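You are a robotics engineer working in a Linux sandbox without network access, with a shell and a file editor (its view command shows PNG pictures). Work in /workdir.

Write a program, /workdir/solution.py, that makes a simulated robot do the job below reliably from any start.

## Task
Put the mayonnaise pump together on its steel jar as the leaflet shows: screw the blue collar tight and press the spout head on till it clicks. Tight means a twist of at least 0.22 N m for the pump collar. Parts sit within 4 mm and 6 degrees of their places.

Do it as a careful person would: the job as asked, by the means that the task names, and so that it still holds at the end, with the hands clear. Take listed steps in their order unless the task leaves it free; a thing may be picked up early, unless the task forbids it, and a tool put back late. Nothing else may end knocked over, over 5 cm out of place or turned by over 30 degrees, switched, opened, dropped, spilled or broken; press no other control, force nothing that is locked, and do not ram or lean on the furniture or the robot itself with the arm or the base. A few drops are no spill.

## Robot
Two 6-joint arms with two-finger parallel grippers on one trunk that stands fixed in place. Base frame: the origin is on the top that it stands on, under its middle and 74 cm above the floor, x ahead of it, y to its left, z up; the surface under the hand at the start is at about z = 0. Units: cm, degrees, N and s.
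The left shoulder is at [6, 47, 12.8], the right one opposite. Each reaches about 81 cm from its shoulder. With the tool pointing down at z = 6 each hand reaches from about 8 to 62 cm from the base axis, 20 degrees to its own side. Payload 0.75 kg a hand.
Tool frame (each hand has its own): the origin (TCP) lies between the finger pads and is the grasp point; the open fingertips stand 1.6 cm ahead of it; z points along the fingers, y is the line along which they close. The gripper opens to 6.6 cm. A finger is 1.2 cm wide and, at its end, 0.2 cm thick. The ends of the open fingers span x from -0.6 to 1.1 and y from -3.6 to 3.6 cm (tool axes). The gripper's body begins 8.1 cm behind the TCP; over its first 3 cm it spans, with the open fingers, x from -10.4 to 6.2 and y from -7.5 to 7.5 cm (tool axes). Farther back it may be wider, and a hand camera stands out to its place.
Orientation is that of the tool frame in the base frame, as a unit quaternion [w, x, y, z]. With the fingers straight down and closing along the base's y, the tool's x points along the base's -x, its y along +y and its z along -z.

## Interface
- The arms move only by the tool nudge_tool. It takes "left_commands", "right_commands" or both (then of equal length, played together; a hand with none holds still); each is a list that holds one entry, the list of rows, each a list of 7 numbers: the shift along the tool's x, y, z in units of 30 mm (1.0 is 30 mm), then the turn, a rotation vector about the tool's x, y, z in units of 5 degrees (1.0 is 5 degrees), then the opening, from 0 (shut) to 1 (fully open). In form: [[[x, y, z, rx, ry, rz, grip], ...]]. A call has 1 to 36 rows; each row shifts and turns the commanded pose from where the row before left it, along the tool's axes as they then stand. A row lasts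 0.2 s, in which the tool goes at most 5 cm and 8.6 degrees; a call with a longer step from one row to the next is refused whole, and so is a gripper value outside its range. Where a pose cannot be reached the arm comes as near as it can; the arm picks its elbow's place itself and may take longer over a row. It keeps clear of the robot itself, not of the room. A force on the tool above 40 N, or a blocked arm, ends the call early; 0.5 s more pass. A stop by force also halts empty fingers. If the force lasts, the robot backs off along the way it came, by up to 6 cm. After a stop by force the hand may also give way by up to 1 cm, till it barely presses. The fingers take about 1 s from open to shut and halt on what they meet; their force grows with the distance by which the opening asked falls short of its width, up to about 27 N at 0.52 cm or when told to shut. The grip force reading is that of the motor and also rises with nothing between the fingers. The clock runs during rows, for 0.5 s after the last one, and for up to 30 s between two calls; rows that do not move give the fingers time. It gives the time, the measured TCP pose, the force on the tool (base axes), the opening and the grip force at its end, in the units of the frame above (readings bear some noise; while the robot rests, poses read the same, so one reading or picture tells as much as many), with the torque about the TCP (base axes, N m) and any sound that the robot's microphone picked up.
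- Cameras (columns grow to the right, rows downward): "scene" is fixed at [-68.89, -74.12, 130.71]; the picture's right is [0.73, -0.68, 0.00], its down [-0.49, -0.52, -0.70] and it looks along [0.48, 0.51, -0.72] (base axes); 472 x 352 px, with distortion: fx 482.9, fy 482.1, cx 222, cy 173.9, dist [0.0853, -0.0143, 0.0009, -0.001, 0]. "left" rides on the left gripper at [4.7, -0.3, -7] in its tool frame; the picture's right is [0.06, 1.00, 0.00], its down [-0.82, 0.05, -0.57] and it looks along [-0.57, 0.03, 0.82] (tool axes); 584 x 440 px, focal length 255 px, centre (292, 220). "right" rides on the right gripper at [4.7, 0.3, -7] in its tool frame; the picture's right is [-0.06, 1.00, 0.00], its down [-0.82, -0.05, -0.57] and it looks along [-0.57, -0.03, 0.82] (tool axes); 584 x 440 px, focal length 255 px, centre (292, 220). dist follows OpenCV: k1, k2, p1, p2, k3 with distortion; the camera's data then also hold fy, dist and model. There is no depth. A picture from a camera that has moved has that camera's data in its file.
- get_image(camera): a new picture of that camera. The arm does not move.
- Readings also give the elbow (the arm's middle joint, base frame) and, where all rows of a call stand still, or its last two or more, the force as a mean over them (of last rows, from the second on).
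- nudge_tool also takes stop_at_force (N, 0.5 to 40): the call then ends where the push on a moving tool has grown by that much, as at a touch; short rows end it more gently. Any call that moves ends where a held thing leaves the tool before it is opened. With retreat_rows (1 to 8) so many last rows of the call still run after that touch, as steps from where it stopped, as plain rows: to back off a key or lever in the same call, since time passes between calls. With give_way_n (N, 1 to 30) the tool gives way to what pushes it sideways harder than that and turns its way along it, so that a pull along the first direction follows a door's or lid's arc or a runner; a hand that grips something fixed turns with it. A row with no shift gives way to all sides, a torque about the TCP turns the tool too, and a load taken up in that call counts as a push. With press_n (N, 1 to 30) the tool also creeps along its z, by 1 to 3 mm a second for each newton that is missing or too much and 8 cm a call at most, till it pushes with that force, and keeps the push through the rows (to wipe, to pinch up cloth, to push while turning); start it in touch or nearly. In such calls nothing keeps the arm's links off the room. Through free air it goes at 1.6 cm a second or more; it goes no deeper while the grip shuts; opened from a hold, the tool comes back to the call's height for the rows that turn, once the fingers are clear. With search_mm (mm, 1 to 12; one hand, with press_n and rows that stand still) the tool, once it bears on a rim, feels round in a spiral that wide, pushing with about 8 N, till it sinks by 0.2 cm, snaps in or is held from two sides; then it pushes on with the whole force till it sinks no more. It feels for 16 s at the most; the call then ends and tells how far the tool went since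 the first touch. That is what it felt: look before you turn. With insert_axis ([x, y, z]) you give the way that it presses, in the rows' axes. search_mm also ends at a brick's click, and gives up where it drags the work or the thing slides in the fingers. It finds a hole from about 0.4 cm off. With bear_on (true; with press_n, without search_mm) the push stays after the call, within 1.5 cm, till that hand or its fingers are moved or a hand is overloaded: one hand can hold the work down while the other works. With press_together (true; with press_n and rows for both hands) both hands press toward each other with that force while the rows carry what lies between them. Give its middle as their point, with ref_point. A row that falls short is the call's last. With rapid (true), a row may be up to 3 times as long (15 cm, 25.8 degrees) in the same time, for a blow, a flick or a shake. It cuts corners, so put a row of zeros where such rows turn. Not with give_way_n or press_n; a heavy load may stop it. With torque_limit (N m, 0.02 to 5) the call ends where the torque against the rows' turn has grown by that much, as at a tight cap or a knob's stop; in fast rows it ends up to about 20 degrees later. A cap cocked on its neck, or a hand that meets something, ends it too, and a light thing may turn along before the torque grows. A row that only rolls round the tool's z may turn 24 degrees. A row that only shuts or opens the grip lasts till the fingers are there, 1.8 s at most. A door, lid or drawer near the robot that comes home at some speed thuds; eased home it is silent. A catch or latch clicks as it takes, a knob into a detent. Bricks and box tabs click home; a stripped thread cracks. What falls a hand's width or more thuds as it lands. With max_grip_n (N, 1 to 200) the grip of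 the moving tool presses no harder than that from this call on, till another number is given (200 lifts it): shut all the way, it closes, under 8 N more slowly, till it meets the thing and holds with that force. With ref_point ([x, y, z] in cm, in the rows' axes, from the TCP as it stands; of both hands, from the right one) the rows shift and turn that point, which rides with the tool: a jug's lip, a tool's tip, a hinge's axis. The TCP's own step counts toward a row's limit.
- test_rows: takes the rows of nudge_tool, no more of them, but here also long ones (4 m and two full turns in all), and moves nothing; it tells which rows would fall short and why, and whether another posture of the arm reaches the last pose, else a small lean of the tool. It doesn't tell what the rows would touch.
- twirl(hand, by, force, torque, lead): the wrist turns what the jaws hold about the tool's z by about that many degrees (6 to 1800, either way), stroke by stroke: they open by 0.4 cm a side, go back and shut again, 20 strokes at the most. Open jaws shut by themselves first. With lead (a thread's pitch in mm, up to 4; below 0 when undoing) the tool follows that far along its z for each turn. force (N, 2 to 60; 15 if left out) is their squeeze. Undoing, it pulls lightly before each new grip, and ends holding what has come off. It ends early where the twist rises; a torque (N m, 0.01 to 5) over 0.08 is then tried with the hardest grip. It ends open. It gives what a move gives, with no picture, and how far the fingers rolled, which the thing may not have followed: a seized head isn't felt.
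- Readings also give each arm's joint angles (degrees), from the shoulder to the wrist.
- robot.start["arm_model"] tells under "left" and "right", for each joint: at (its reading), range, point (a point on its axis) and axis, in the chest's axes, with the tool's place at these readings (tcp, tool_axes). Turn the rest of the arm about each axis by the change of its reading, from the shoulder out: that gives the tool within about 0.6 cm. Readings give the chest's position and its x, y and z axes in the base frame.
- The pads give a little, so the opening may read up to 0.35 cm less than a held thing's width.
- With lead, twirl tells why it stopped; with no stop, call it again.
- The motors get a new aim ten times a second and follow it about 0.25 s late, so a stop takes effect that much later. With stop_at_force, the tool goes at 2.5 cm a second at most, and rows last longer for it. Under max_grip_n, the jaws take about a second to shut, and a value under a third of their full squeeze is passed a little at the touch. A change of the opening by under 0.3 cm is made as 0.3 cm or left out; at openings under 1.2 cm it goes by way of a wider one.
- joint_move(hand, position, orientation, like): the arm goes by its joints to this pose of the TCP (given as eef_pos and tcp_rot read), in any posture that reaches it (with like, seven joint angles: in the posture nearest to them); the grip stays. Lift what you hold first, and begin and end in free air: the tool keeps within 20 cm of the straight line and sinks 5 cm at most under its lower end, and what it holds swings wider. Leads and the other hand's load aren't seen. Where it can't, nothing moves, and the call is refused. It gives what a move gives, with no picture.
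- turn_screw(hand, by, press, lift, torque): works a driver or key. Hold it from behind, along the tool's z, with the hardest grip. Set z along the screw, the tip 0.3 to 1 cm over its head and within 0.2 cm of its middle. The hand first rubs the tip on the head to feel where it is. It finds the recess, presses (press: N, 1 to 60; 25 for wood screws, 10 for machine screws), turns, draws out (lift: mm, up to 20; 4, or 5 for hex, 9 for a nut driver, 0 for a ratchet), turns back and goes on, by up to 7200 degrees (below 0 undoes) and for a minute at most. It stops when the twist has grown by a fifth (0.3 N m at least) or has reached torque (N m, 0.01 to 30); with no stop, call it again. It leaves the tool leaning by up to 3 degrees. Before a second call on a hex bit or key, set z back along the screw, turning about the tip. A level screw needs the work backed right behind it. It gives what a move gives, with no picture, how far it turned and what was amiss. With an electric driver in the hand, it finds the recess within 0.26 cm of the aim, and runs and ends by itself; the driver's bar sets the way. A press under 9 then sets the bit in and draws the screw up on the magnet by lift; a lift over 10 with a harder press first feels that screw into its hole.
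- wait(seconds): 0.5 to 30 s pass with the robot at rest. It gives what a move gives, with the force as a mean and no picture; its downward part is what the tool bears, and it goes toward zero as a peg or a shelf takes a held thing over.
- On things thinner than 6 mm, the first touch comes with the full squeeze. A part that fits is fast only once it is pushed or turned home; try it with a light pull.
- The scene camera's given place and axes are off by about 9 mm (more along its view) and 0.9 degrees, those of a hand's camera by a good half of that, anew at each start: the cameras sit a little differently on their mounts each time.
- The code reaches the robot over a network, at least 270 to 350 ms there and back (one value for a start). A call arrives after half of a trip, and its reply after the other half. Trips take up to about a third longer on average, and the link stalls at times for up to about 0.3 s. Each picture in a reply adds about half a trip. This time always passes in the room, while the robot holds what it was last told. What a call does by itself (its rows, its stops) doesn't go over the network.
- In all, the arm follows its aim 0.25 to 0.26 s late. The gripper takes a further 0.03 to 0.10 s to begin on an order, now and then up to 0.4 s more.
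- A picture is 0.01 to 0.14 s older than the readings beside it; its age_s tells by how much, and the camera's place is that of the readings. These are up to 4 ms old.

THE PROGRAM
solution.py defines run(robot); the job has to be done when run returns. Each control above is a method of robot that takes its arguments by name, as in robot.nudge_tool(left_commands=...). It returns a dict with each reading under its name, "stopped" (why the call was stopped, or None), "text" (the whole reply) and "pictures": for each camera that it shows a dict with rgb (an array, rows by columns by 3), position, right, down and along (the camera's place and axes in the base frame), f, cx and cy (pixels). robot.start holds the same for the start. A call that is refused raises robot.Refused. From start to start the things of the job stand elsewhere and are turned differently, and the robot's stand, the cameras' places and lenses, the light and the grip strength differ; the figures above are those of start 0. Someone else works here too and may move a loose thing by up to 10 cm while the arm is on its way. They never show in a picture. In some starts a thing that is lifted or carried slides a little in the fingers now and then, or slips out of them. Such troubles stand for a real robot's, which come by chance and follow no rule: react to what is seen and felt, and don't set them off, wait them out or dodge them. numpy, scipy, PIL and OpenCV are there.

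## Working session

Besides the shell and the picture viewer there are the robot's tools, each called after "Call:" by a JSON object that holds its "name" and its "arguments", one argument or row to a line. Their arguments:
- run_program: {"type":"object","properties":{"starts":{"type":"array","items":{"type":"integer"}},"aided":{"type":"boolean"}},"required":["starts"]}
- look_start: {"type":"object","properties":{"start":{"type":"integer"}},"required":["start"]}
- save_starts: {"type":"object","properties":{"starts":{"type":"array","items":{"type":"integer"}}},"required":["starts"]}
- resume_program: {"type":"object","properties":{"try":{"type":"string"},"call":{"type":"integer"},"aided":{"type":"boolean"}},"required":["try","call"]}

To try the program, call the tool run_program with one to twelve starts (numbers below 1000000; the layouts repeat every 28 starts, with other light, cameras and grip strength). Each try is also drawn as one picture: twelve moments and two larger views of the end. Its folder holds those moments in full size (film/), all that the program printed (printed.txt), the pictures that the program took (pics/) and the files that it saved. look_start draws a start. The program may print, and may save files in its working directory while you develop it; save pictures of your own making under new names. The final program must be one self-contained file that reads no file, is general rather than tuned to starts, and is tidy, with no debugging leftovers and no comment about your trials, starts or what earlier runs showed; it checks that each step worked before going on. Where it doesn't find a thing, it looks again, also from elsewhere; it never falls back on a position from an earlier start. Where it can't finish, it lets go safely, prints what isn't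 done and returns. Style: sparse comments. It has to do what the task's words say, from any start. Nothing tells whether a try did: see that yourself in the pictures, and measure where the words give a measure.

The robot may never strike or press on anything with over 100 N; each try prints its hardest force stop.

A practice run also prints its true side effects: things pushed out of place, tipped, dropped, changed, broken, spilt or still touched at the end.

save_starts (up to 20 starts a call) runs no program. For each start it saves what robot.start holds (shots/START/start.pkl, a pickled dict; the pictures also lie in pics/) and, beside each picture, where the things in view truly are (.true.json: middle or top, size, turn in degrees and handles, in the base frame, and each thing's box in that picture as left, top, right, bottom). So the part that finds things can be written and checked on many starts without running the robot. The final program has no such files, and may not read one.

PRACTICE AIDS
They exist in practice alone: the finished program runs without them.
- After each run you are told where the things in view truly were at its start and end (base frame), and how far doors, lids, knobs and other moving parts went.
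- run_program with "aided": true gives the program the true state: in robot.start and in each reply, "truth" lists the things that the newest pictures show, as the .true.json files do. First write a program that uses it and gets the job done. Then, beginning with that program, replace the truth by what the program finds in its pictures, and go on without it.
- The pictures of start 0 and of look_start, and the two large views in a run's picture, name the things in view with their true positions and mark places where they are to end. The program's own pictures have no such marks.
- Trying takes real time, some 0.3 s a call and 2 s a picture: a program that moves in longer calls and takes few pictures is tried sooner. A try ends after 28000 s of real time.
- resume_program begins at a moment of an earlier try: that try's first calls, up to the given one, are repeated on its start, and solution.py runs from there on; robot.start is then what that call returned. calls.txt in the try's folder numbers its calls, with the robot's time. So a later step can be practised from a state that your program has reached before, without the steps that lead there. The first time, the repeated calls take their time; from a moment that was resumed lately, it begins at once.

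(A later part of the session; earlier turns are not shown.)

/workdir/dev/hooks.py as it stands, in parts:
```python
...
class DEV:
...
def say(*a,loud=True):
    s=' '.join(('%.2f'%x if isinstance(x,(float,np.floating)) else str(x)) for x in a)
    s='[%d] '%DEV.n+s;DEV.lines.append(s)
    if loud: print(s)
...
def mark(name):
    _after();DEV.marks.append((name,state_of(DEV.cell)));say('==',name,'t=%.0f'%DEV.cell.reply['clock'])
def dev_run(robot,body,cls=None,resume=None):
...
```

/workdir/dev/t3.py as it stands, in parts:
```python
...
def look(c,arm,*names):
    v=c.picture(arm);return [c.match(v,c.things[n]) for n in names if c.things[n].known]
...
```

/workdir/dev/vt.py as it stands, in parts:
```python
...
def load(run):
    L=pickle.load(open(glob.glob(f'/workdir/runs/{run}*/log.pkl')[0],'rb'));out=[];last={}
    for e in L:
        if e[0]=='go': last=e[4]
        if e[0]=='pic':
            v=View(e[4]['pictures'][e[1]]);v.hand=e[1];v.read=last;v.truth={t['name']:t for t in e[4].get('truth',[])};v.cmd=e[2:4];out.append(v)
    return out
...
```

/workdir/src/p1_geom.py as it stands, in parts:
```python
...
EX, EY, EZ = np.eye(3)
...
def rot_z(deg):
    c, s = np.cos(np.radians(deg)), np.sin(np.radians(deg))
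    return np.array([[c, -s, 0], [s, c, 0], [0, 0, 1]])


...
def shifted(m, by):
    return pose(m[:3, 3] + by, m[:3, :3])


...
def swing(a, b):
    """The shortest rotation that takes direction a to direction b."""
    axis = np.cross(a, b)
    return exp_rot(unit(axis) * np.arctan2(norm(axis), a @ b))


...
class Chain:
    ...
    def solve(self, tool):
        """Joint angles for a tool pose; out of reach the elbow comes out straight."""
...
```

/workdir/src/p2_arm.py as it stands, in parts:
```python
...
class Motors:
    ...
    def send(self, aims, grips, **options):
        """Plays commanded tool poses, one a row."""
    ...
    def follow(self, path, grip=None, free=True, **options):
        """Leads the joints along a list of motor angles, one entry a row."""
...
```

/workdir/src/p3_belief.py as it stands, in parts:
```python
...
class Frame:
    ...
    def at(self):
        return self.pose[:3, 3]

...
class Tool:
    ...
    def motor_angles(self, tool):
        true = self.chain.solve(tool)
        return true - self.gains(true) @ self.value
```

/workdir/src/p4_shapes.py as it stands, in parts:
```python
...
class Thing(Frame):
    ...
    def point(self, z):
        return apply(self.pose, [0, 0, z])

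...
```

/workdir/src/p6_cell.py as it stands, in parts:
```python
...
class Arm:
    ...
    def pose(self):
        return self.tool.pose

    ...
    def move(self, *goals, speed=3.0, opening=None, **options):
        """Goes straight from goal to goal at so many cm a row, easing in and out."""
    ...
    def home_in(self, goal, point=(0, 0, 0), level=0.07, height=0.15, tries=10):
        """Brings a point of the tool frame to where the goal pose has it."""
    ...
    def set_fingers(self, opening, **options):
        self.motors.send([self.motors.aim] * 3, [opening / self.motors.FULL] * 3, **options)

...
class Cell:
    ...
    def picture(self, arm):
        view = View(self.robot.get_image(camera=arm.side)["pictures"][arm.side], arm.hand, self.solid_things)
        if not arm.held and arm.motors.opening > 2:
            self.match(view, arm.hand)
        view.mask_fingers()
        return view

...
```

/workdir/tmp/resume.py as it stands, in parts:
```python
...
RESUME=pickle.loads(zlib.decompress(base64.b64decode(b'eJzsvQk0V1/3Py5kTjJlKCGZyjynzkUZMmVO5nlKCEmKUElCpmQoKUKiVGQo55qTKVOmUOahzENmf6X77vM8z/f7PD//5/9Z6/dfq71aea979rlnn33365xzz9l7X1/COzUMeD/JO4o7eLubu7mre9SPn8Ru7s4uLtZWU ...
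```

```bash
cd /workdir; cat src/p5_sight.py src/p6_cell.py
```

```text
# ---------------------------------------------------------------- sight

def response(change, tints):
    """How well colour changes (..., 3) match the changes that the edges should show."""
    return np.where(tints.any(-1), (change * tints).sum(-1), norm(change) / np.sqrt(3))


class View:
    """One picture of a hand camera, against which the things' edges are fitted."""

    def __init__(self, picture, hand, things):
        self.hand, self.camera, self.things = hand, hand.camera, things
        self.belief = hand.belief
        self.focal, self.centre = picture["f"], np.array([picture["cx"], picture["cy"]]) - 0.5
        self.rgb = cv2.GaussianBlur(np.asarray(picture["rgb"], np.float32), (0, 0), 0.7)
        soft = cv2.GaussianBlur(self.rgb, (0, 0), 1.4)
        self.slope = np.stack(np.gradient(soft, axis=(1, 0)), 2)
        self.size = np.array(self.rgb.shape[1::-1])
        self.free = np.ones(self.rgb.shape[:2], np.uint8)

    def mask_fingers(self):
        shadow = np.zeros_like(self.free)
        for outline in self.hand.shadows:
            pixels = self.pixels(apply(inverse(self.camera.value), outline))
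            cv2.fillPoly(shadow, [np.round(pixels).astype(np.int32)], 1)
        self.free = 1 - cv2.dilate(shadow, np.ones((7, 7), np.uint8))

    def pixels(self, seen):
        return seen[..., :2] / np.maximum(seen[..., 2:], 0.2) * self.focal + self.centre

    def cells(self, pixels):
        """Whole pixel coordinates, and which of them show the room."""
        cell = np.round(pixels).astype(int)
        u, v = cell[..., 0].clip(3, self.size[0] - 4), cell[..., 1].clip(3, self.size[1] - 4)
        return u, v, (u == cell[..., 0]) & (v == cell[..., 1]) & (self.free[v, u] > 0)

    def colours(self, pixels):
        pixels = pixels.astype(np.float32)
        return cv2.remap(self.rgb, pixels[..., 0], pixels[..., 1], cv2.INTER_LINEAR, borderMode=cv2.BORDER_REPLICATE)

    def shows(self, points, owner=None):
        """Which points of the room are in the picture and not covered."""
        seen = apply(inverse(self.camera.pose), points)
        clear = self.cells(self.pixels(seen))[2] & (seen[:, 2] > 1)
        for thing in self.things():
            if thing is not self.hand and clear.any():
                to_own = inverse(thing.pose)
                own, eye = apply(to_own, points[clear]), apply(to_own, self.camera.at)
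                grow = -0.05 if thing is owner else 0.04
                clear[clear] = ~np.any([solid.hides(eye, own, grow) for solid in thing.solids], 0)
        return clear

    def samples(self, thing, placed=None):
        """Edge points in the camera's axes, with pixel, normal, colour change and pixel shift per twist."""
        relative = inverse(self.camera.pose) @ (thing.pose if placed is None else placed)
        eye = inverse(relative)[:3, 3]
        parts = [(edge(eye), tint) for edge, tint in thing.edges]
        rows = np.concatenate([np.c_[part, np.tile(tint, (len(part), 1))] for part, tint in parts])
        if placed is None:
            lifted = rows[:, :3] + 0.08 * unit(eye - rows[:, :3]) + 0.04 * rows[:, 3:6]
            rows = rows[self.shows(apply(thing.pose, lifted), thing)]
        seen = apply(relative, rows[:, :3])
        depth = np.maximum(seen[:, 2], 0.2)[:, None, None]
        shift = self.focal / depth * (relative[:2, :3] - seen[:, :2, None] / depth * relative[2, :3])
        normal = unit(np.einsum("nij,nj->ni", shift, rows[:, 6:9]))[:, ::-1] * [1, -1]
        normal *= np.sign(np.einsum("ni,nij,nj->n", normal, shift, rows[:, 3:6]) + 1e-9)[:, None]
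        moves = np.concatenate([np.cross(rows[:, None, :3], shift), shift], 2)
        return seen, self.pixels(seen), normal, rows[:, 9:], moves

    def rate(self, pixels, normal, tints):
        """For each of many placings of the edge points, the share that lies on fitting edges."""
        u, v, free = self.cells(pixels)
        slope = self.slope[v, u]
        across = slope[..., 0, :] * normal[:, :1] + slope[..., 1, :] * normal[:, 1:]
        along = slope[..., 1, :] * normal[:, :1] - slope[..., 0, :] * normal[:, 1:]
        across, along = response(across, tints), abs(response(along, tints))
        return (free * (across - along) / (abs(across) + along + 3)).mean(-1)

    def nearest_edges(self, pixels, normal, tints, reach):
        """For each point, the way along its normal to the best edge, and whether there is one."""
        steps = np.arange(-reach - 1, reach + 1.1, 0.5)
        comb = pixels[:, None] + steps[:, None] * normal[:, None]
        aside = (normal[:, ::-1] * [1, -1])[:, None]
        left, middle, right = (self.colours(comb + k * aside) for k in (-1, 0, 1))
        profile = (left + middle + right) / 3
        strength = response(profile[:, 2:] - profile[:, :-2], tints[:, None])
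        askew = abs(response((right - left)[:, 2:-2] / 2, tints[:, None]))
        before, peak, after = strength[:, :-2], strength[:, 1:-1], strength[:, 2:]
        good = (peak >= before) & (peak > after) & (peak > 2.5) & (askew < 0.6 * peak)
        steps = steps[2:-2]
        k = np.argmax(good * np.sqrt(abs(peak)) * np.exp(-(steps / reach) ** 2), 1)
        before, peak, after, good = (a[np.arange(len(k)), k] for a in (before, peak, after, good))
        return steps[k] + 0.25 * (before - after) / np.minimum(before - 2 * peak + after, -1e-6), good

    def coarse(self, thing, doubt):
        """The twist within the doubt that best lays the thing's edges on the picture's."""
        _, pixels, normal, tints, moves = (a[::2] for a in self.samples(thing))
        if len(pixels) < 6:
            return np.zeros(6)
        sizes, axes = np.linalg.eigh(doubt)
        root = axes * np.sqrt(sizes.clip(0))
        effect = np.einsum("ni,nij->nj", normal, moves) @ root
        sizes, axes = np.linalg.eigh(effect.T @ effect / len(effect))
        counts = np.minimum(2.5 * np.sqrt(sizes[-3:].clip(0)), (3, 22, 22)).astype(int)
        grid = np.stack(np.meshgrid(*(np.arange(-n, n + 1) * 3 / (n + 0.5) for n in counts)), -1).reshape(-1, 3)
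        grid = grid[norm(grid) < 3.3]
        twists = grid @ (root @ axes[:, -3:]).T
        rates = np.concatenate([self.rate(pixels + np.einsum("nij,mj->mni", moves, some), normal, tints)
                                for some in np.array_split(twists, 1 + len(twists) // 1000)])
        return twists[np.argmax(rates - 0.008 * norm(grid) ** 2)]

    def fit(self, thing, reaches=(4, 3, 2, 2), sweep=True):
        """Corrects the belief by the thing's edges. Returns the share and the number of them that agree."""
        saved = self.belief.save()
        cov, jac = saved[1], thing.against(self.camera)
        doubt = jac @ cov @ jac.T
        error = np.zeros(len(cov))
        if sweep:
            error = cov @ jac.T @ np.linalg.solve(doubt + 1e-9 * np.eye(6), self.coarse(thing, doubt))
        flaw = np.diag(spread(0.1, 0.1, 0.012, 0.02) ** 2)
        for reach in reaches:
            self.belief.restore(saved, error)
            _, pixels, normal, tints, moves = self.samples(thing)
            if len(pixels) < 10:
                self.belief.restore(saved)
                return 0.0, 0
            way, good = self.nearest_edges(pixels, normal, tints, reach)
            effect, jac = np.einsum("ni,nij->nj", normal, moves), thing.against(self.camera)
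            doubt, start, left = jac @ cov @ jac.T, jac @ error, way
            for scale in (reach / 2, reach / 3, reach / 4):
                weighted = effect.T * (good / (1 + (left / scale) ** 2) / 0.6 ** 2)
                info = weighted @ effect
                gain = np.linalg.inv(np.eye(6) + info @ (doubt + flaw))
                pull = gain @ weighted @ (way + effect @ start)
                left = way - effect @ ((doubt + flaw) @ pull - start)
            error = cov @ jac.T @ pull
        self.belief.restore(saved, error)
        cov = cov - cov @ jac.T @ gain @ info @ jac @ cov
        self.belief.cov = (cov + cov.T) / 2
        agree = good & (abs(left) < 0.9)
        surprise = pull @ doubt @ pull
        return agree.mean() * min(1, 40 / (surprise + 1e-9)), int(agree.sum())

    def candidates(self, thing, around, radius, turns, count=4):
        """The likeliest upright poses of a thing within a radius of a pose."""
        step = max(0.15, 2.6 * norm(around[:3, 3] + thing.height * EZ - self.camera.at) / self.focal)
        patch = np.stack(np.meshgrid(*[np.arange(-3, 3, step) + step / 2] * 2, [0]), -1).reshape(-1, 3)
        patches = np.arange(-(radius // 6 + 1), radius // 6 + 2) * 6
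        found = []
        for middle in (np.array([x, y, 0]) for x in patches for y in patches if np.hypot(x, y) < radius + 4):
            for turn in turns:
                placed = pose(around[:3, 3] + middle, rot_z(turn) @ around[:3, :3])
                seen, _, normal, tints, _ = self.samples(thing, placed)
                some = slice(None, None, 1 + len(seen) // 60)
                pixels = self.pixels(seen[some] + (patch @ self.camera.pose[:3, :3])[:, None])
                rates = self.rate(pixels, normal[some], tints[some]) - (norm(patch + middle) > radius)
                found.append((rates.max(), shifted(placed, patch[rates.argmax()])))
        best = []
        for _, placed in sorted(found, key=lambda entry: -entry[0]):
            if len(best) < count and all(norm((placed - other)[:3, 3]) > 0.8 or
                                         abs(wrap(yaw_of(placed) - yaw_of(other))) > 8 for other in best):
                best.append(placed)
        return best


# ---------------------------------------------------------------- arms

class Arm:
    """Moves one hand in terms of where it truly is."""

    def __init__(self, cell, side):
        self.cell, self.side = cell, side
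        self.sign = 1 if side == "left" else -1
        self.motors = Motors(cell.robot, side, cell.note)
        self.chain = self.motors.chain
        self.tool = Tool(cell.belief, self.chain, self.motors.q)
        self.hand = Hand(cell.belief, side, self.tool)
        self.held = None

    @property
    def pose(self):
        return self.tool.pose

    def note(self, reply):
        self.motors.read(reply)
        self.tool.moved(self.motors.q)
        self.hand.open_to(self.motors.opening)

    def outward(self, point):
        return heading(point - self.chain.shoulder)

    def margin(self, tool):
        return self.chain.margin(self.tool.motor_angles(tool))

    def within_reach(self, tool):
        inward = unit((self.chain.shoulder - tool[:3, 3]) * [1, 1, 0])
        while self.chain.solve(tool)[2] < 22 and (self.chain.shoulder - tool[:3, 3]) @ inward > 20:
            tool = shifted(tool, 0.5 * inward)
        return tool

    def way(self, start, goal, shares):
        """Tool poses on the straight line, turning as the joints would."""
        first, last = self.chain.solve(start), self.chain.solve(goal)
        return [pose(start[:3, 3] + s * (goal - start)[:3, 3], self.chain.forward(first + s * (last - first))[:3, :3])
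                for s in shares]

    def move(self, *goals, speed=3.0, opening=None, **options):
        """Goes straight from goal to goal at so many cm a row, easing in and out."""
        start, path = self.pose, []
        for goal in goals:
            turn = np.degrees(norm(log_rot(start[:3, :3].T @ goal[:3, :3])))
            turn = max(turn, abs(self.chain.solve(goal) - self.chain.solve(start)).max())
            rows = int(np.ceil(1.5 * max(norm((goal - start)[:3, 3]) / speed, turn / 6, 0.1)))
            shares = np.arange(1, rows + 1) / rows
            path += self.way(start, goal, shares ** 2 * (3 - 2 * shares))
            start = goal
        grip = None if opening is None else opening / self.motors.FULL
        return self.motors.follow([self.tool.motor_angles(tool) for tool in path], grip, **options)

    def home_in(self, goal, point=(0, 0, 0), level=0.07, height=0.15, tries=10):
        """Brings a point of the tool frame to where the goal pose has it."""
        for _ in range(tries):
            miss = apply(goal, point) - apply(self.pose, point)
            if norm(miss[:2]) < level and abs(miss[2]) < height:
                return True
            if norm(miss[:2]) > 0.4 or abs(miss[2]) > height:
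                self.move(goal)
            else:
                self.motors.trim(point, 0.7 * miss)
        return False

    def set_fingers(self, opening, **options):
        self.motors.send([self.motors.aim] * 3, [opening / self.motors.FULL] * 3, **options)

    def outline(self):
        """Points on the hand and on what it holds, in the tool frame."""
        parts = [self.hand.skin()]
        if self.held:
            parts.append(apply(self.held.value, self.held.skin()))
        return np.concatenate(parts)

    def clearance(self, tools, points=None, ignore=()):
        points = self.outline() if points is None else points
        points = np.concatenate([apply(tool, points) for tool in tools])
        return min(points[:, 2].min(), *(thing.distance(points).min() for thing in self.cell.solid_things()
                                         if not thing.rides_on(self.tool) and thing not in ignore))

    def travel(self, goal, opening=None, room=2.0):
        """Goes to a pose: up as far as the things in the way ask, across, and down."""
        start, points = self.pose, self.outline()
        room = min(room, self.clearance([start], points) - 0.2, self.clearance([goal], points) - 0.2)
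        goals = [goal]
        for height in np.arange(min(start[2, 3], goal[2, 3]), 36, 3):
            corners = [self.within_reach(shifted(end, (height - end[2, 3]) * EZ)) if height > end[2, 3] + 0.5 else end
                       for end in (start, goal)]
            goals = [corner for corner, end in zip(corners, (start, goal)) if corner is not end] + [goal]
            if self.clearance(self.way(*corners, np.linspace(0, 1, 16)), points) >= room:
                break
        return self.move(*goals, opening=opening)

    def viewpoint(self, target, azimuth, tilt, distance, raised=18):
        """The tool pose that shows a point so many degrees above the picture's middle."""
        rot = facing(azimuth, tilt)
        sight = rot @ rot_y(raised - 35)[:, 2]
        return pose(target - distance * sight - rot @ self.hand.camera.value[:3, 3], rot)


class Cell:
    """The robot, the things and what is believed about them."""

    AGREE = 0.6

    def __init__(self, robot):
        self.robot, self.belief = robot, Belief()
        self.arms = self.left, self.right = Arm(self, "left"), Arm(self, "right")
        self.things = catalogue(self.belief)
        self.reply = robot.start

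    def note(self, reply):
        self.reply = reply
        for arm in self.arms:
            arm.note(reply)

    def solid_things(self):
        return [thing for thing in self.things.values() if thing.known] + [arm.hand for arm in self.arms]

    def picture(self, arm):
        view = View(self.robot.get_image(camera=arm.side)["pictures"][arm.side], arm.hand, self.solid_things)
        if not arm.held and arm.motors.opening > 2:
            self.match(view, arm.hand)
        view.mask_fingers()
        return view

    def match(self, view, thing, least=AGREE, **options):
        """Fits a thing where it is expected. None: too little of it shows; False: it is not there."""
        saved = self.belief.save()
        share, count = view.fit(thing, **options)
        if share >= least and count >= 10:
            return True
        self.belief.restore(saved)
        return False if len(view.samples(thing)[0]) >= 20 else None

    def seek(self, view, thing, around, radius, turns, sigma, least=0.7):
        """Looks for an upright thing anywhere within a radius of a pose."""
        saved, before = self.belief.save(), (thing.parent, thing.known)
        thing.reset(None, around, sigma)
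        blank, best = self.belief.save(), (0, None)
        for placed in view.candidates(thing, around, radius, turns):
            self.belief.restore(blank)
            thing.value = placed
            share, count = view.fit(thing, (7, 5, 4, 3, 2, 2), sweep=False)
            whole = len(view.samples(thing, thing.pose)[0])
            if share >= least and count >= 0.4 * whole and share * count / whole > best[0]:
                best = share * count / whole, self.belief.save()
        self.belief.restore(best[1] or saved)
        if not best[1]:
            thing.parent, thing.known = before
        return bool(best[1])
```

```bash
cd /workdir; cat dev/hooks.py dev/mk.sh dev/res.py dev/lib.py dev/sh.py dev/t3.py dev/t4.py dev/t5.py dev/t6.py
```

```text
# ======== dev hooks
import pickle,time,traceback,os
np.set_printoptions(precision=2,suppress=True,linewidth=200)
class DEV:
    looks=[];calls=[];n=0;cell=None;lines=[];marks=[]
def say(*a,loud=True):
    s=' '.join(('%.2f'%x if isinstance(x,(float,np.floating)) else str(x)) for x in a)
    s='[%d] '%DEV.n+s;DEV.lines.append(s)
    if loud: print(s)
def state_of(cell):
    fr=cell.belief.frames
    return dict(values=[f.value for f in fr],cov=cell.belief.cov.astype(np.float64),parents=[fr.index(f.parent) if getattr(f,'parent',None) else None for f in fr],
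        known=[getattr(f,'known',None) for f in fr],q=[a.motors.q for a in cell.arms],opening=[a.motors.opening for a in cell.arms],held=[a.held.name if a.held else None for a in cell.arms],
        aim=[a.motors.aim for a in cell.arms],bias=[a.motors.bias for a in cell.arms],grip=[a.motors.grip for a in cell.arms],n=DEV.n,extra={k:v for k,v in cell.__dict__.items() if isinstance(v,(int,float,bool,str,set,np.ndarray))})
def set_state(cell,s):
    fr=cell.belief.frames
    for a,q,o,h,aim,b,g in zip(cell.arms,s['q'],s['opening'],s['held'],s['aim'],s['bias'],s['grip']):
        a.motors.q=a.tool.q=q;a.motors.opening=o;a.hand.open_to(o);a.held=cell.things.get(h);a.motors.aim=aim;a.motors.bias=b;a.motors.grip=g
    for f,v,p,k in zip(fr,s['values'],s['parents'],s['known']):
        f.value=v
        if isinstance(f,Tool): f.refresh()
        else: f.parent=None if p is None else fr[p]
        if k is not None: f.known=k
    n=len(s['cov']);cell.belief.cov[:n,:n]=s['cov'];cell.__dict__.update(s['extra'])
class Spy:
    def __init__(s,r): s.r=r;s.start=r.start;s.Refused=r.Refused
    def __getattr__(s,k):
        f=getattr(s.r,k)
        def g(**kw):
            r=f(**kw);DEV.n+=1
            if k=='get_image':
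                p=r['pictures'][kw['camera']]
                DEV.looks.append(dict(n=DEV.n,side=kw['camera'],png=cv2.imencode('.png',np.asarray(p['rgb']),[cv2.IMWRITE_PNG_COMPRESSION,1])[1] if DEV.keep else None,pic={a:b for a,b in p.items() if a!='rgb'},before=state_of(DEV.cell),truth=r.get('truth'),fits=[]))
            else:
                DEV.calls.append((DEV.n,k,{a:b for a,b in kw.items() if 'commands' not in a},{a:b for a,b in r.items() if a!='pictures'},[a.motors.aim for a in DEV.cell.arms]))
                if r.get('stopped'): say('STOPPED',r['stopped'],loud=False)
                for w in ('sound','heard','Heard','Sound'):
                    if w in r['text']: say('SOUND',r['text'][r['text'].index(w):][:100].split('\n')[0]);break
            return r
        return g
DEV.keep=False
_fit=View.fit
def fit(self,thing,*a,**k):
    r=_fit(self,thing,*a,**k)
    if DEV.looks: DEV.looks[-1]['fits'].append((thing.name,round(float(r[0]),2),r[1]))
    return r
View.fit=fit
_get=Spy.__getattr__
def _after():
    if DEV.looks and 'after' not in DEV.looks[-1]:
        l=DEV.looks[-1];l['after']=state_of(DEV.cell);say('look',l['side'],' '.join('%s %.2f/%d'%f for f in l['fits']),loud=False)
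def _g(s,k):
    _after();return _get(s,k)
Spy.__getattr__=_g
def mark(name):
    _after();DEV.marks.append((name,state_of(DEV.cell)));say('==',name,'t=%.0f'%DEV.cell.reply['clock'])
def dev_run(robot,body,cls=None,resume=None):
    DEV.looks=[];DEV.calls=[];DEV.n=0;DEV.lines=[];DEV.marks=[]
    if resume:
        robot.start={**resume['start'],**robot.start}
    cell=DEV.cell=(cls or Cell)(Spy(robot))
    if resume: set_state(cell,resume['state']);cell.note(robot.start);DEV.n=resume['state']['n']
    try: body(cell)
    except Exception: say(traceback.format_exc()[-900:])
    mark('end')
    pickle.dump(dict(start={k:v for k,v in robot.start.items() if k!='pictures'},looks=DEV.looks,calls=DEV.calls,marks=DEV.marks),open('log.pkl','wb'))
    open('log.txt','w').write('\n'.join(DEV.lines)+'\n')
def where(t): return '%s %s yaw %.1f lean %.1f'%(t.name,t.at,yaw_of(t.pose),lean_of(t.pose))
#!/bin/bash
cd /workdir; cat src/p*.py dev/hooks.py "$@" > solution.py; python3 -c "import ast;ast.parse(open('solution.py').read())"
from lib import *
import base64,zlib
R=Run(sys.argv[1]);st=dict(R.marks)[sys.argv[2]]
open('/workdir/tmp/resume.py','w').write('import base64,zlib\nRESUME=pickle.loads(zlib.decompress(base64.b64decode(%r)))\n'%base64.b64encode(zlib.compress(pickle.dumps(dict(start=R.start,state=st)))))
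print(R.dir,'call',st['n'])
import glob,pickle,sys,time
exec(''.join(open(f).read() for f in sorted(glob.glob('/workdir/src/p*.py'))))
np.set_printoptions(precision=2,suppress=True,linewidth=200)
def overlay(view,things,S=2,rgb=None):
    im=cv2.resize((255*((view.rgb if rgb is None else rgb)/255)**.7).astype(np.uint8),None,fx=S,fy=S,interpolation=cv2.INTER_CUBIC)
    cs,_=cv2.findContours(cv2.resize(view.free,None,fx=S,fy=S),cv2.RETR_LIST,cv2.CHAIN_APPROX_SIMPLE);cv2.drawContours(im,cs,-1,(90,90,0))
    for t in things:
        if not t.known: continue
        fr=view.free
        if t is view.hand: view.free=np.ones_like(fr)
        _,px,n,ti,_=view.samples(t);view.free=fr
        if not len(px): continue
        w,g=view.nearest_edges(px,n,ti,2)
        for p,ok in zip(px,g&(abs(w)<.9)):
            cv2.circle(im,tuple(int(v) for v in np.round(((p+.5)*S-.5)*8)),6,(0,255,255) if ok else (255,0,0),-1,cv2.LINE_AA,3)
    return im
def tile(ims,out='/workdir/tmp/m.png',cols=None):
    cols=cols or len(ims);h=max(i.shape[0] for i in ims)
    rows=[np.hstack([np.pad(i,((0,h-i.shape[0]),(0,2),(0,0))) for i in ims[k:k+cols]]) for k in range(0,len(ims),cols)]
    w=max(r.shape[1] for r in rows)
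    cv2.imwrite(out,np.vstack([np.pad(r,((0,2),(0,w-r.shape[1]),(0,0))) for r in rows])[...,::-1])
exec(open('/workdir/dev/hooks.py').read())
class FakeRobot:
    Refused=Exception
    def __init__(s,start): s.start=start
class Run:
    def __init__(s,name):
        s.dir=sorted(glob.glob(f'/workdir/runs/{name}' if 'start' in name else f'/workdir/runs/{name}*'))[0];s.__dict__.update(pickle.load(open(s.dir+'/log.pkl','rb')))
        s.cell=globals().get('Job',Cell)(FakeRobot(s.start));s.by={l['n']:l for l in s.looks}
        s.files=sorted(f for f in glob.glob(s.dir+'/pics/*.png') if not f.split('/')[-1].startswith('000_'));s.files.sort(key=lambda f:int(f.split('/')[-1].split('_')[0]))
    def rgb(s,l): return cv2.imread(s.files[len(s.files)-len(s.looks)+[x['n'] for x in s.looks].index(l['n'])])[...,::-1].copy()
    def view(s,n,when='after'):
        l=s.by[n];set_state(s.cell,l[when]);arm=s.cell.arms[l['side']=='right']
        v=View({**l['pic'],'rgb':s.rgb(l)},arm.hand,s.cell.solid_things);v.mask_fingers();v.raw=s.rgb(l);v.arm=arm;return v
    def show(s,n,S=1.5,when='after',crop=None,dots=True):
        v=s.view(n,when);im=overlay(v,s.cell.solid_things() if dots else [],S,v.raw)
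        if crop: im=im[int(crop[1]*S):int(crop[3]*S),int(crop[0]*S):int(crop[2]*S)].copy()
        cv2.putText(im,'%s %d'%(s.dir.split('_')[-1],n),(5,18),0,.6,(255,0,255),2);return im
# sh.py RUN COLS SCALE [crop x0,y0,x1,y1|-] n...   (prefix n with r for raw, b for before)
from lib import *
R=Run(sys.argv[1]);crop=None if sys.argv[4]=='-' else [int(v) for v in sys.argv[4].split(',')]
ns=sys.argv[5:] or [str(l['n']) for l in R.looks]
tile([R.show(int(n.lstrip('rb')),float(sys.argv[3]),'before' if n[0]=='b' else 'after',crop,n[0]!='r') for n in ns],cols=int(sys.argv[2]))
PAD=np.array([.25,0,.8])
def look(c,arm,*names):
    v=c.picture(arm);return [c.match(v,c.things[n]) for n in names if c.things[n].known]
def park(arm): arm.travel(pose([19,27*arm.sign,26],facing(-55*arm.sign,0)),opening=6.6)
def survey(c):
    T=c.things
    for arm in c.arms: arm.move(pose([20,24*arm.sign,30],facing(-50*arm.sign,0)))
    for arm,name in ((c.left,'board'),(c.right,'stand')):
        s=arm.sign;th=T[name];mid=np.array([14,22.5*s,0])
        arm.move(arm.viewpoint(mid,-60*s,-22,36,14));v=c.picture(arm)
        ok=c.seek(v,th,pose(mid,rot_z(-90)),12,range(-88,90,4),spread(.05,5,2,.02))
        for az,tilt,d in ((-110,-10,32),(-10,0,30),(-60,20,30)):
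            arm.move(arm.viewpoint(th.at,az*s,tilt,d,14));v=c.picture(arm);c.match(v,th,reaches=(10,6,4,3,2,2))
        park(arm)
    for n,p,x in[('lid','board',(-3.5,3,.8)),('collar','board',(-3.5,-7,.8)),('head','board',(7,3,.8)),('barrel','stand',(3,3,.8)),('spring','stand',(-3,3,.8)),('plunger','stand',(3,-3.5,.8)),('ball','stand',(-3,-3.5,1.6))]:
        T[n].reset(T[p],pose(x),spread(.1,1 if T[n].symmetry else 0,.05,.02))
    for arm in c.arms:
        s=arm.sign;mid=np.array([16,0,10.3])
        arm.move(arm.viewpoint(mid,-75*s,0,27,10));v=c.picture(arm)
        c.match(v,T['board']);c.match(v,T['stand'])
        if not T['jar'].known: c.seek(v,T['jar'],pose([16,0,0],rot_z(-90)),12,range(-44,46,4),spread(.05,5,2,.02))
        else: c.match(v,T['jar'])
        arm.move(arm.viewpoint(T['jar'].point(6),-45*s,15,26,10));look(c,arm,'board','stand','jar')
        park(arm)
    say(where(T['jar']))
def grip_pose(th,h,az,tilt):
    rot=facing(az,tilt);return pose(th.point(h)-rot@PAD,rot)
def pick(c,arm,name,h,az,tilt,base,up=4,force=200,lift=6):
    th=c.things[name]
    arm.travel(shifted(grip_pose(th,h,az,tilt),up*EZ),opening=6.6);look(c,arm,base,name)
    arm.move(shifted(grip_pose(th,h,az,tilt),.3*EZ),speed=1);arm.home_in(grip_pose(th,h,az,tilt));look(c,arm,base,name)
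    ok=arm.home_in(grip_pose(th,h,az,tilt));z=arm.pose[:3,3].copy()
    arm.set_fingers(0,max_grip_n=force);say(name,'homed',ok,'open',arm.motors.opening,'sq',arm.motors.squeeze,'shift',arm.pose[:3,3]-z)
    th.attach(arm.tool);arm.held=th;th.loosen(spread(1,1 if th.symmetry else 0,.07,.05),pose(th.point(h)))
    b=th.value.copy();look(c,arm,base,name)
    arm.move(shifted(arm.pose,lift*EZ),speed=.8);th.loosen(spread(1,1 if th.symmetry else 0,.05,.05),pose(th.point(h)));look(c,arm,base,name)
    say(name,'in hand',apply(b,[0,0,h]),apply(th.value,[0,0,h]),'axis',b[:3,2],th.value[:3,2],'open',arm.motors.opening)
def seat_goal(arm,th,base,z,yaw):
    return base.pose@pose([0,0,z],rot_z(yaw))@inverse(th.value)
def yaw_for(arm,th,base,az,step=0):
    t=seat_goal(arm,th,base,0,0);y=wrap(az-(heading(t[:3,1])-90))
    return round(y/step)*step if step else y
def report(arm,th,base,tag):
    rel=inverse(base.pose)@th.pose
    say(tag,'rel',rel[:3,3],'lean',lean_of(rel),'yaw',wrap(yaw_of(rel),90),'F',arm.motors.force,'open',arm.motors.opening)
def insert(c,arm,obs,name,base,zs,entry,seat,step=0,names=(),push=(0,.2,.4),openw=6.6,rest=None,zs_=.03):
    th,b=c.things[name],c.things[base];az=arm.outward(b.at);yaw=yaw_for(arm,th,b,az,step)
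    tip=th.value[:3,3];G=lambda z:seat_goal(arm,th,b,z,yaw)
    arm.travel(G(entry+3));look(c,arm,*names,name)
    obs.travel(obs.viewpoint(b.point(entry+1),obs.outward(b.at),40,27,8),opening=6.6);look(c,obs,*names,name)
    arm.move(G(entry+.8),speed=1);look(c,arm,*names,name);look(c,obs,*names,name)
    ok=arm.home_in(G(entry+.25),tip,.06);report(arm,th,b,'entry %s'%ok)
    for z in zs:
        arm.move(G(z),speed=.4,free=False);report(arm,th,b,'cmd %.2f'%z)
    for p in push:
        arm.move(G(seat-p),speed=.5,free=False);report(arm,th,b,'push %.2f'%p)
    th.loosen(spread(1,1 if th.symmetry else 0,.05,.1));look(c,arm,*names,name);look(c,obs,*names,name);report(arm,th,b,'seen')
    arm.move(arm.pose,free=False);arm.held=None;th.attach(b);arm.set_fingers(openw)
    if rest is None: th.loosen(spread(1,1 if th.symmetry else 0,.05,.1))
    else: th.reset(b,pose([0,0,rest],rot_z(yaw)),spread(.3,1 if th.symmetry else 0,.04,zs_))
    arm.move(shifted(arm.pose,4*EZ),speed=1);arm.set_fingers(6.6);look(c,arm,*names,name);look(c,obs,*names,name);report(arm,th,b,'left')
def body(c):
    T=c.things;L,R=c.arms
    insert(c,L,R,'lid','jar',(10.1,9.8),10.3,9.5,90,('board','stand','jar'),(0,.2),rest=9.5)
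    T['lid'].attach(None);T['jar'].attach(T['lid']);park(R);park(L);mark('lid on')
    pick(c,R,'barrel',11.1,70,20,'stand',lift=8);mark('barrel held')
    insert(c,R,L,'barrel','lid',(1.6,.6,-1,-4),3.4,-6.5,0,('board','stand','lid'),(0,),rest=-7)
    mark('barrel in')
    pick(c,R,'ball',.8,70,20,'stand',lift=4);mark('ball held')
    insert(c,R,L,'ball','barrel',(),11.4,11.5,0,('board','stand','lid','barrel'),(0,),openw=2.6,rest=2)
    mark('ball in')
    pick(c,R,'spring',4,70,20,'stand',lift=4);mark('spring held')
    insert(c,R,L,'spring','barrel',(11.0,10.6,10),11.4,8.8,0,('board','stand','lid','barrel'),(0,),openw=3.2,rest=3.5)
    mark('spring in')
    pick(c,R,'plunger',5.2,70,20,'stand',lift=4);mark('plunger held')
    insert(c,R,L,'plunger','barrel',(11.0,10.6,10,9.4),11.4,9,0,('board','stand','lid','barrel'),(0,.3,.6,.9),openw=3.2,rest=8.5,zs_=.5)
    park(R);mark('plunger in')
def run(robot): dev_run(robot,body,resume=RESUME)
def roll(arm,by,down=0,step=8,**k):
    q0=arm.motors.q;q1=arm.tool.motor_angles(shifted(arm.pose,-down*EZ));q1[5]=q0[5]+by;n=int(np.ceil(abs(by)/step))
    return arm.motors.follow([q0+(q1-q0)*min(1,(i+1)/n)*np.r_[np.ones(5),0]*0+np.r_[(q1-q0)[:5]*min(1,(i+1)/2),by*(i+1)/n] for i in range(n)],free=False,**k)
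def body(c):
    T=c.things;L,R=c.arms;th,b=T['collar'],T['lid'];arm,obs=L,R
    arm.held=None;th.attach(b);grip=arm.pose[2,3]-th.at[2]
    obs.move(obs.viewpoint(b.point(4),obs.outward(b.at),42,32,5))
    for s in range(4):
        while arm.motors.q[5]<140:
            r=roll(arm,min(60,160-arm.motors.q[5]),.4,torque_limit=.4)
            say('r7 %.0f'%arm.motors.q[5],'tcp',arm.pose[:3,3],'F',arm.motors.force,'tq %.2f'%arm.motors.torque[2],'open',arm.motors.opening,r['stopped'] or '')
            if r['stopped']: break
        th.loosen(spread(1,0,.05,.2));b.loosen(spread(0,8,.2,0));look(c,obs,'lid','collar');report(arm,th,b,'now');say(where(b))
        mark('stroke%d'%s)
        if r['stopped']: break
        arm.move(arm.pose,free=False);arm.set_fingers(6.2)
        roll(arm,-160-arm.motors.q[5],0);look(c,arm,'lid','collar')
        g=pose(th.point(grip),swing(arm.pose[:3,2],-EZ)@arm.pose[:3,:3]);arm.move(g);say(arm.home_in(g));arm.set_fingers(0)
def run(robot): dev_run(robot,body,resume=RESUME)
```

View /workdir/start0/pics/000_scene.png

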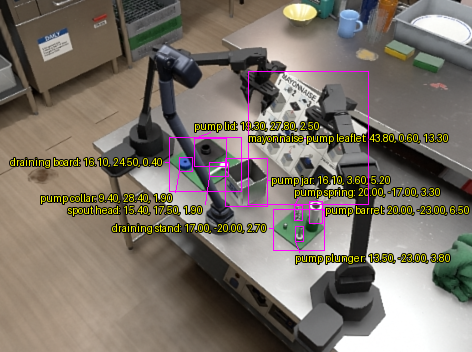

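```bash
cd /workdir; ls runs runs/015* runs/015*/pics | head -60; cat runs/015*/log.txt | tail -40; ls shots | head -50; cat shots/0/pics/*scene*.true.json 2>/dev/null | head -60
```

```text
runs:
003_start1
004_start0
005_start0
006_start0
006_start1
007_start0
007_start1
008_start0
009_start0
010_start1
010_start2
010_start3
010_start4
011_start2
012_start2
013_start2
014_start2
015_start2

runs/015_start2:
calls.txt
film
film.png
log.pkl
log.txt
pics
printed.txt
solution.py

runs/015_start2/pics:
286_right.json
286_right.png
291_right.json
291_right.png
297_left.json
297_left.png
307_right.json
307_right.png
313_left.json
313_left.png
323_right.json
323_right.png
328_left.json
328_left.png
337_right.json
337_right.png
[250] lid [15.99  2.33  9.58] yaw -114.1 lean 0.1
[250] look right right hand 0.78/78 lid 1.00/31 collar 0.98/51
[250] == stroke0 t=433
[255] look left left hand 0.95/83 lid 1.00/39 collar 0.75/43
[257] True
[259] r7 -100 tcp [15.92  2.38 14.66] F [-0.9 -1.2  7.1] tq 0.09 open 4.83 
[260] r7 -41 tcp [15.94  2.49 14.61] F [ 0.4 -1.5  8.2] tq 0.06 open 4.79 
[261] r7 19 tcp [16.02  2.54 14.52] F [-1.5  5.4  2.4] tq 0.11 open 4.79 
[262] r7 79 tcp [16.09  2.51 14.44] F [-1.1  7.2  0.1] tq 0.10 open 4.79 
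[263] r7 139 tcp [16.12  2.43 14.39] F [-1.4  3.5  4.6] tq 0.18 open 4.79 
[264] r7 160 tcp [16.11  2.38 14.34] F [-1.3  3.9  3.7] tq 0.14 open 4.79 
[265] now rel [-0.03  0.01  2.96] lean 1.67 yaw 16.49 F [-1.3  3.9  3.7] open 4.79
[265] lid [16.07  2.35  9.58] yaw -114.4 lean 0.1
[265] look right right hand 0.79/79 lid 1.00/31 collar 0.98/47
[265] == stroke1 t=467
[270] look left left hand 0.96/91 lid 1.00/40 collar 0.80/49
[271] True
[273] r7 -100 tcp [15.98  2.44 14.23] F [0.5 2.2 4.7] tq 0.07 open 4.90 
[274] r7 -40 tcp [15.98  2.49 14.18] F [-0.5  7.   1.4] tq 0.17 open 4.90 
[275] r7 19 tcp [16.02  2.54 14.12] F [-0.1 -0.3  5.7] tq 0.13 open 4.90 
[276] r7 79 tcp [16.06  2.5  14.08] F [ 2.6 -7.4  6.7] tq 0.15 open 4.90 
[277] r7 138 tcp [16.05  2.45 14.03] F [-0.8  1.6  3. ] tq 0.16 open 4.90 
[278] r7 160 tcp [16.04  2.42 14.  ] F [-0.1  1.6  3.2] tq 0.15 open 4.90 
[279] now rel [-0.03  0.    2.69] lean 1.73 yaw 16.48 F [-0.1  1.6  3.2] open 4.90
[279] lid [16.05  2.3   9.58] yaw -114.9 lean 0.1
[279] look right right hand 0.80/80 lid 1.00/28 collar 0.96/45
[279] == stroke2 t=500
[284] look left left hand 0.92/83 lid 1.00/39 collar 0.82/50
[285] True
[287] r7 -100 tcp [16.01  2.49 14.  ] F [0.7 5.1 0.8] tq 0.01 open 4.76 
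[288] r7 -40 tcp [16.01  2.45 13.92] F [ 1.  -3.6  4.6] tq 0.18 open 4.76 
[289] r7 20 tcp [15.97  2.41 13.87] F [1.1 1.8 4.7] tq 0.04 open 4.76 
[290] r7 80 tcp [15.95  2.45 13.84] F [-1.1  9.   0.8] tq 0.16 open 4.76 
[291] STOPPED stopped in row 10 (left hand): the torque grew by the amount asked; the commanded pose is now the measured one
[291] r7 138 tcp [16.    2.5  13.71] F [ 1.1 -1.   0.2] tq -0.14 open 4.76 stopped in row 10 (left hand): the torque grew by the amount asked; the commanded pose is now the measured one
[292] now rel [-0.05  0.    2.46] lean 2.10 yaw 16.48 F [ 1.1 -1.   0.2] open 4.76
[292] lid [16.02  2.5   9.58] yaw -115.4 lean 0.1
[292] look right right hand 0.77/77 lid 1.00/29 collar 1.00/40
[292] == stroke3 t=532
[292] == end t=532
0
1
10
11
12
13
14
15
16
17
18
19
2
20
21
22
23
24
25
26
27
3
4
5
6
7
8
9
{"time_s": 0.0, "things": [{"name": "pump jar", "centre": [16.1, 3.6, 5.2], "size": [11.0, 11.0, 10.3], "yaw": -104.0, "tilt": 0, "foot_top_z": [0.0, 10.3], "box": [225, 158, 267, 206]}, {"name": "pump lid", "centre": [19.3, 27.8, 2.5], "size": [11.6, 11.6, 3.4], "yaw": -93.0, "tilt": 0, "foot_top_z": [0.8, 4.2], "box": [194, 138, 226, 166]}, {"name": "pump barrel", "centre": [20.0, -23.0, 6.5], "size": [3.8, 3.8, 11.4], "yaw": -90.0, "tilt": 0, "foot_top_z": [0.8, 12.2], "box": [309, 201, 322, 223]}, {"name": "pump spring", "centre": [20.0, -17.0, 3.3], "size": [2.2, 2.2, 5.0], "yaw": -90.0, "tilt": 0, "foot_top_z": [0.8, 5.8], "box": [294, 205, 302, 220]}, {"name": "pump plunger", "centre": [13.5, -23.0, 3.8], "size": [2.3, 2.2, 6.0], "yaw": -90.0, "tilt": 0, "foot_top_z": [0.8, 6.8], "box": [295, 226, 303, 241]}, {"name": "pump collar", "centre": [9.4, 28.4, 1.9], "size": [5.0, 5.0, 2.2], "yaw": -93.0, "tilt": 0, "foot_top_z": [0.8, 3.1], "box":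 [179, 157, 192, 171]}, {"name": "spout head", "centre": [15.4, 17.5, 1.9], "size": [3.0, 9.7, 2.1], "yaw": -93.0, "tilt": 0, "foot_top_z": [0.8, 2.9], "box": [209, 162, 228, 176]}, {"name": "mayonnaise pump leaflet", "centre": [43.8, 0.6, 13.3], "size": [42.0, 19.3, 26.5], "yaw": -99.0, "tilt": 0, "foot_top_z": [0.0, 26.5], "box": [248, 71, 368, 204]}, {"name": "draining stand", "centre": [17.0, -20.0, 2.7], "size": [12.0, 13.0, 5.3], "yaw": -90.0, "tilt": 0, "foot_top_z": [0.0, 5.3], "box": [273, 209, 324, 250]}, {"name": "draining board", "centre": [16.1, 24.5, 0.4], "size": [21.0, 20.0, 0.8], "yaw": -93.0, "tilt": 0, "foot_top_z": [0.0, 0.8], "box": [169, 137, 241, 191]}]}
```

```bash
cd /workdir; grep look runs/014*/log.txt | head -20; cat runs/015*/printed.txt | tail -5; python3 - <<'E'
import pickle
L=pickle.load(open('/workdir/runs/015_start2/log.pkl','rb'))
print(L['calls'][-1][3]['text'])
E
cd dev; python3 sh.py 015 2 1.2 - r292 r284
```

```text
[216] look left left hand 0.98/98 board 0.98/91 collar 0.98/54
[219] look left left hand 0.99/99 board 1.00/56 collar 0.75/42
[221] look left board 1.00/26 collar 0.91/32
[223] look left board 0.99/75 collar 0.94/50
[225] look left board 0.00/0 stand 1.00/33 lid 1.00/42 barrel 0.06/1 plunger 0.00/0 collar 0.81/43
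[227] look right right hand 0.74/74 board 0.77/41 stand 0.00/0 lid 1.00/33 barrel 0.89/55 plunger 0.66/33 collar 0.81/30
[229] look left board 0.00/0 stand 1.00/50 lid 1.00/37 barrel 0.00/0 plunger 0.00/0 collar 0.83/43
[230] look right right hand 0.72/72 board 0.83/43 stand 0.00/0 lid 1.00/33 barrel 0.77/48 plunger 0.54/13 collar 0.91/50
[244] look left board 0.00/0 stand 0.90/35 lid 0.97/28 barrel 0.00/0 plunger 0.48/16 collar 0.82/37
[245] look right right hand 0.75/75 board 0.87/40 stand 0.00/0 lid 1.00/29 barrel 0.00/0 plunger 0.88/28 collar 0.88/42
[248] look right right hand 0.75/75 lid 1.00/16 collar 0.95/59
[250] look right right hand 0.75/75 lid 0.92/23 collar 0.97/38
[252] look right right hand 0.72/72 lid 0.96/25 collar 0.95/21
[254] look right right hand 0.76/76 lid 0.96/22 collar 1.00/35
[291] r7 138 tcp [16.    2.5  13.71] F [ 1.1 -1.   0.2] tq -0.14 open 4.76 stopped in row 10 (left hand): the torque grew by the amount asked; the commanded pose is now the measured one
[292] now rel [-0.05  0.    2.46] lean 2.10 yaw 16.48 F [ 1.1 -1.   0.2] open 4.76
[292] lid [16.02  2.5   9.58] yaw -115.4 lean 0.1
[292] == stroke3 t=532
[292] == end t=532
clock: 531.6
left_eef_pos: [15.84, 1.86, 13.6]
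left_tcp_rot: [-0.001, 0.947, -0.32, 0.02]
left_ft_force: [1.1, -1.0, 0.2]
left_torque: [-0.02, 0.11, -0.14]
left_opening: 4.76
left_gripper_force: 28.7
left_joint angles: [78.6, 20.9, 0.0, 78.9, -2.1, 79.1, -138.5]
left_elbow: [9.2, 31.01, 38.7]
right_eef_pos: [12.25, -20.49, 21.24]
right_tcp_rot: [0.259, -0.587, 0.733, 0.226]
right_ft_force: [1.5, 0.0, 0.1]
right_torque: [-0.12, 0.01, 0.1]
right_opening: 6.54
right_gripper_force: 0.1
right_joint angles: [74.0, -41.7, 0.0, 136.8, 5.2, 44.9, -5.8]
right_elbow: [1.69, -61.89, 39.18]
left joints allow a turn about the tool's z of: [30.0, -310.0]
chest position: [-0.0, 0.0, 12.78]
chest axes: [[1.0, 0.0, 0.0], [0.0, 1.0, 0.0], [0.0, 0.0, 1.0]]
stopped in row 10 (left hand): the torque grew by the amount asked; the commanded pose is now the measured one
```

View /workdir/tmp/m.png

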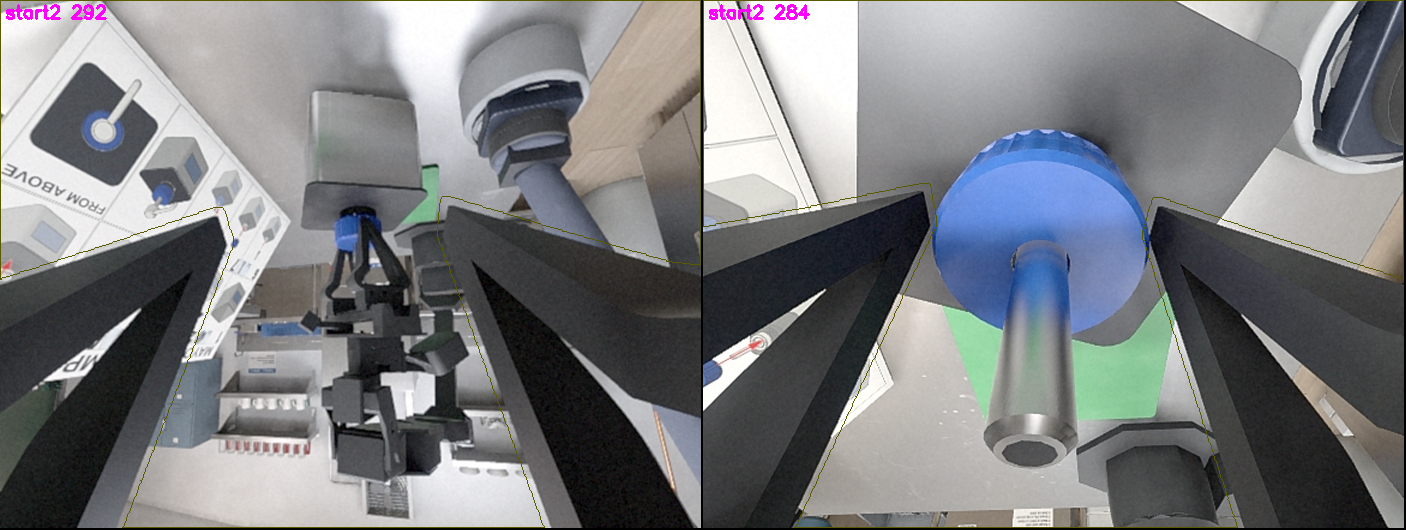

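```bash
cd /workdir/dev; python3 res.py 015 stroke2; cat > t7.py <<'E'
def roll(arm,by,down=0,step=8,**k):
    q0=arm.motors.q;q1=arm.tool.motor_angles(shifted(arm.pose,-down*EZ));q1[5]=q0[5]+by;n=int(np.ceil(abs(by)/step))
    return arm.motors.follow([q0+np.r_[(q1-q0)[:5]*min(1,(i+1)/2),by*(i+1)/n] for i in range(n)],free=False,**k)
def tru(name):
    for t in DEV.looks[-1]['truth'] or []:
        if t['name']==name: return t
def body(c):
    T=c.things;L,R=c.arms;th,b=T['collar'],T['lid'];arm,obs=L,R;m=arm.motors
    grip=arm.pose[2,3]-th.at[2]
    arm.move(arm.pose,free=False);arm.set_fingers(6.2)
    roll(arm,-160-arm.motors.q[5],0);look(c,arm,'lid','collar')
    g=pose(th.point(grip),swing(arm.pose[:3,2],-EZ)@arm.pose[:3,:3]);arm.move(g);say(arm.home_in(g));arm.set_fingers(0)
    roll(arm,160,.2,torque_limit=.4);roll(arm,60,.2,torque_limit=.4);mark('near')
    out=[]
    for i in range(26):
        a=m.aim@pose(rot=rot_z(4));r=m.send([a]*2,[0,0])
        out.append('%.1f/%.1f:%.2f'%(m.chain.solve(m.aim)[5],m.q[5],m.torque[2]))
        if i%4==3 or r['stopped']:
            c.picture(obs);t=tru('pump jar');say(' '.join(out),'F',m.force,'jar',t['yaw'],t['centre'],r['stopped'] or '');out=[]
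        if m.q[5]>165: break
    say(tru('pump collar'))
def run(robot): dev_run(robot,body,resume=RESUME)
E
cd ..; dev/mk.sh tmp/resume.py dev/t3.py dev/t4.py dev/t7.py
```

```text
/workdir/runs/015_start2 call 279
```

Call:
{"name": "resume_program", "arguments": {
  "try": "015_start2",
  "call": 279,
  "aided": true
}}

```text
start 2: the program ran to its end; ended at 558 s after 41 calls; force stops 0; side effects: mayo collar is still touched; picture: runs/016_start2/film.png
truly, at the start (base frame, cm): pump jar middle [16.1, 2.6, 5.2], turned -115.0 degrees; pump lid middle [19.6, 27.3, 2.5], turned -91.0 degrees; pump barrel middle [20.0, -23.0, 6.5], turned -90.0 degrees; valve ball middle [13.5, -17.0, 2.4], turned -90.0 degrees; pump spring middle [20.0, -17.0, 3.3], turned -90.0 degrees; pump plunger middle [13.5, -23.0, 3.8], turned -90.0 degrees; pump collar middle [9.6, 27.4, 1.9], turned -91.0 degrees; spout head middle [16.1, 16.9, 1.9], turned -91.0 degrees; mayonnaise pump leaflet middle [41.7, 3.9, 13.3], turned -97.0 degrees; draining stand middle [17.0, -20.0, 2.7], turned -90.0 degrees; draining board middle [16.5, 23.8, 0.4], turned -91.0 degrees
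truly, at the end (base frame, cm): pump jar middle [16.1, 2.6, 5.2], turned -137.0 degrees; pump lid middle [16.1, 2.6, 11.2], turned -139.0 degrees; pump plunger middle [16.2, 2.6, 15.3], turned -106.0 degrees; pump collar middle [16.1, 2.6, 13.0], turned -133.0 degrees; spout head middle [16.1, 16.9, 1.9], turned -91.0 degrees; draining stand middle [17.0, -20.0, 2.7], turned -90.0 degrees; draining board middle [16.5, 23.8, 0.4], turned -91.0 degrees; mayonnaise pump leaflet middle [41.7, 3.9, 13.3], turned -97.0 degrees
[285] True
[288] == near t=525
[293] 64.5/63.9:0.14 68.5/67.9:0.17 72.5/71.7:0.14 76.5/75.9:0.12 F [-0.3 -0.7  3.3] jar -115.00 [16.1, 2.6, 5.2] 
[298] 80.5/79.8:0.13 84.5/83.8:0.16 88.5/87.7:0.13 92.5/91.9:0.16 F [ 0.6 -0.4  2.7] jar -115.00 [16.1, 2.6, 5.2] 
[303] 96.5/95.9:0.16 100.5/99.9:0.11 104.5/104.2:0.15 108.5/107.6:0.16 F [-1.6  8.   0.6] jar -115.00 [16.1, 2.6, 5.2] 
[308] 112.5/111.9:0.14 116.5/115.8:0.12 120.5/119.9:0.12 124.5/123.6:0.28 F [ 1.  -6.6  8.2] jar -115.00 [16.1, 2.6, 5.2] 
[313] 128.5/127.5:0.41 132.5/130.7:0.58 136.5/135.1:0.62 140.5/139.0:0.65 F [ 0.1 -0.7  2.9] jar -117.00 [16.2, 2.6, 5.2] 
[318] 144.5/142.6:0.67 148.5/147.1:0.59 152.5/150.7:0.72 156.5/154.9:0.66 F [-0.7  1.5  0.9] jar -130.00 [16.2, 2.5, 5.2] 
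[320] {'name': 'pump collar', 'centre': [16.2, 2.5, 13.0], 'size': [5.0, 5.0, 2.2], 'yaw': -125.0, 'tilt': 0, 'foot_top_z': [11.9, 14.1]}
[320] == end t=558
```

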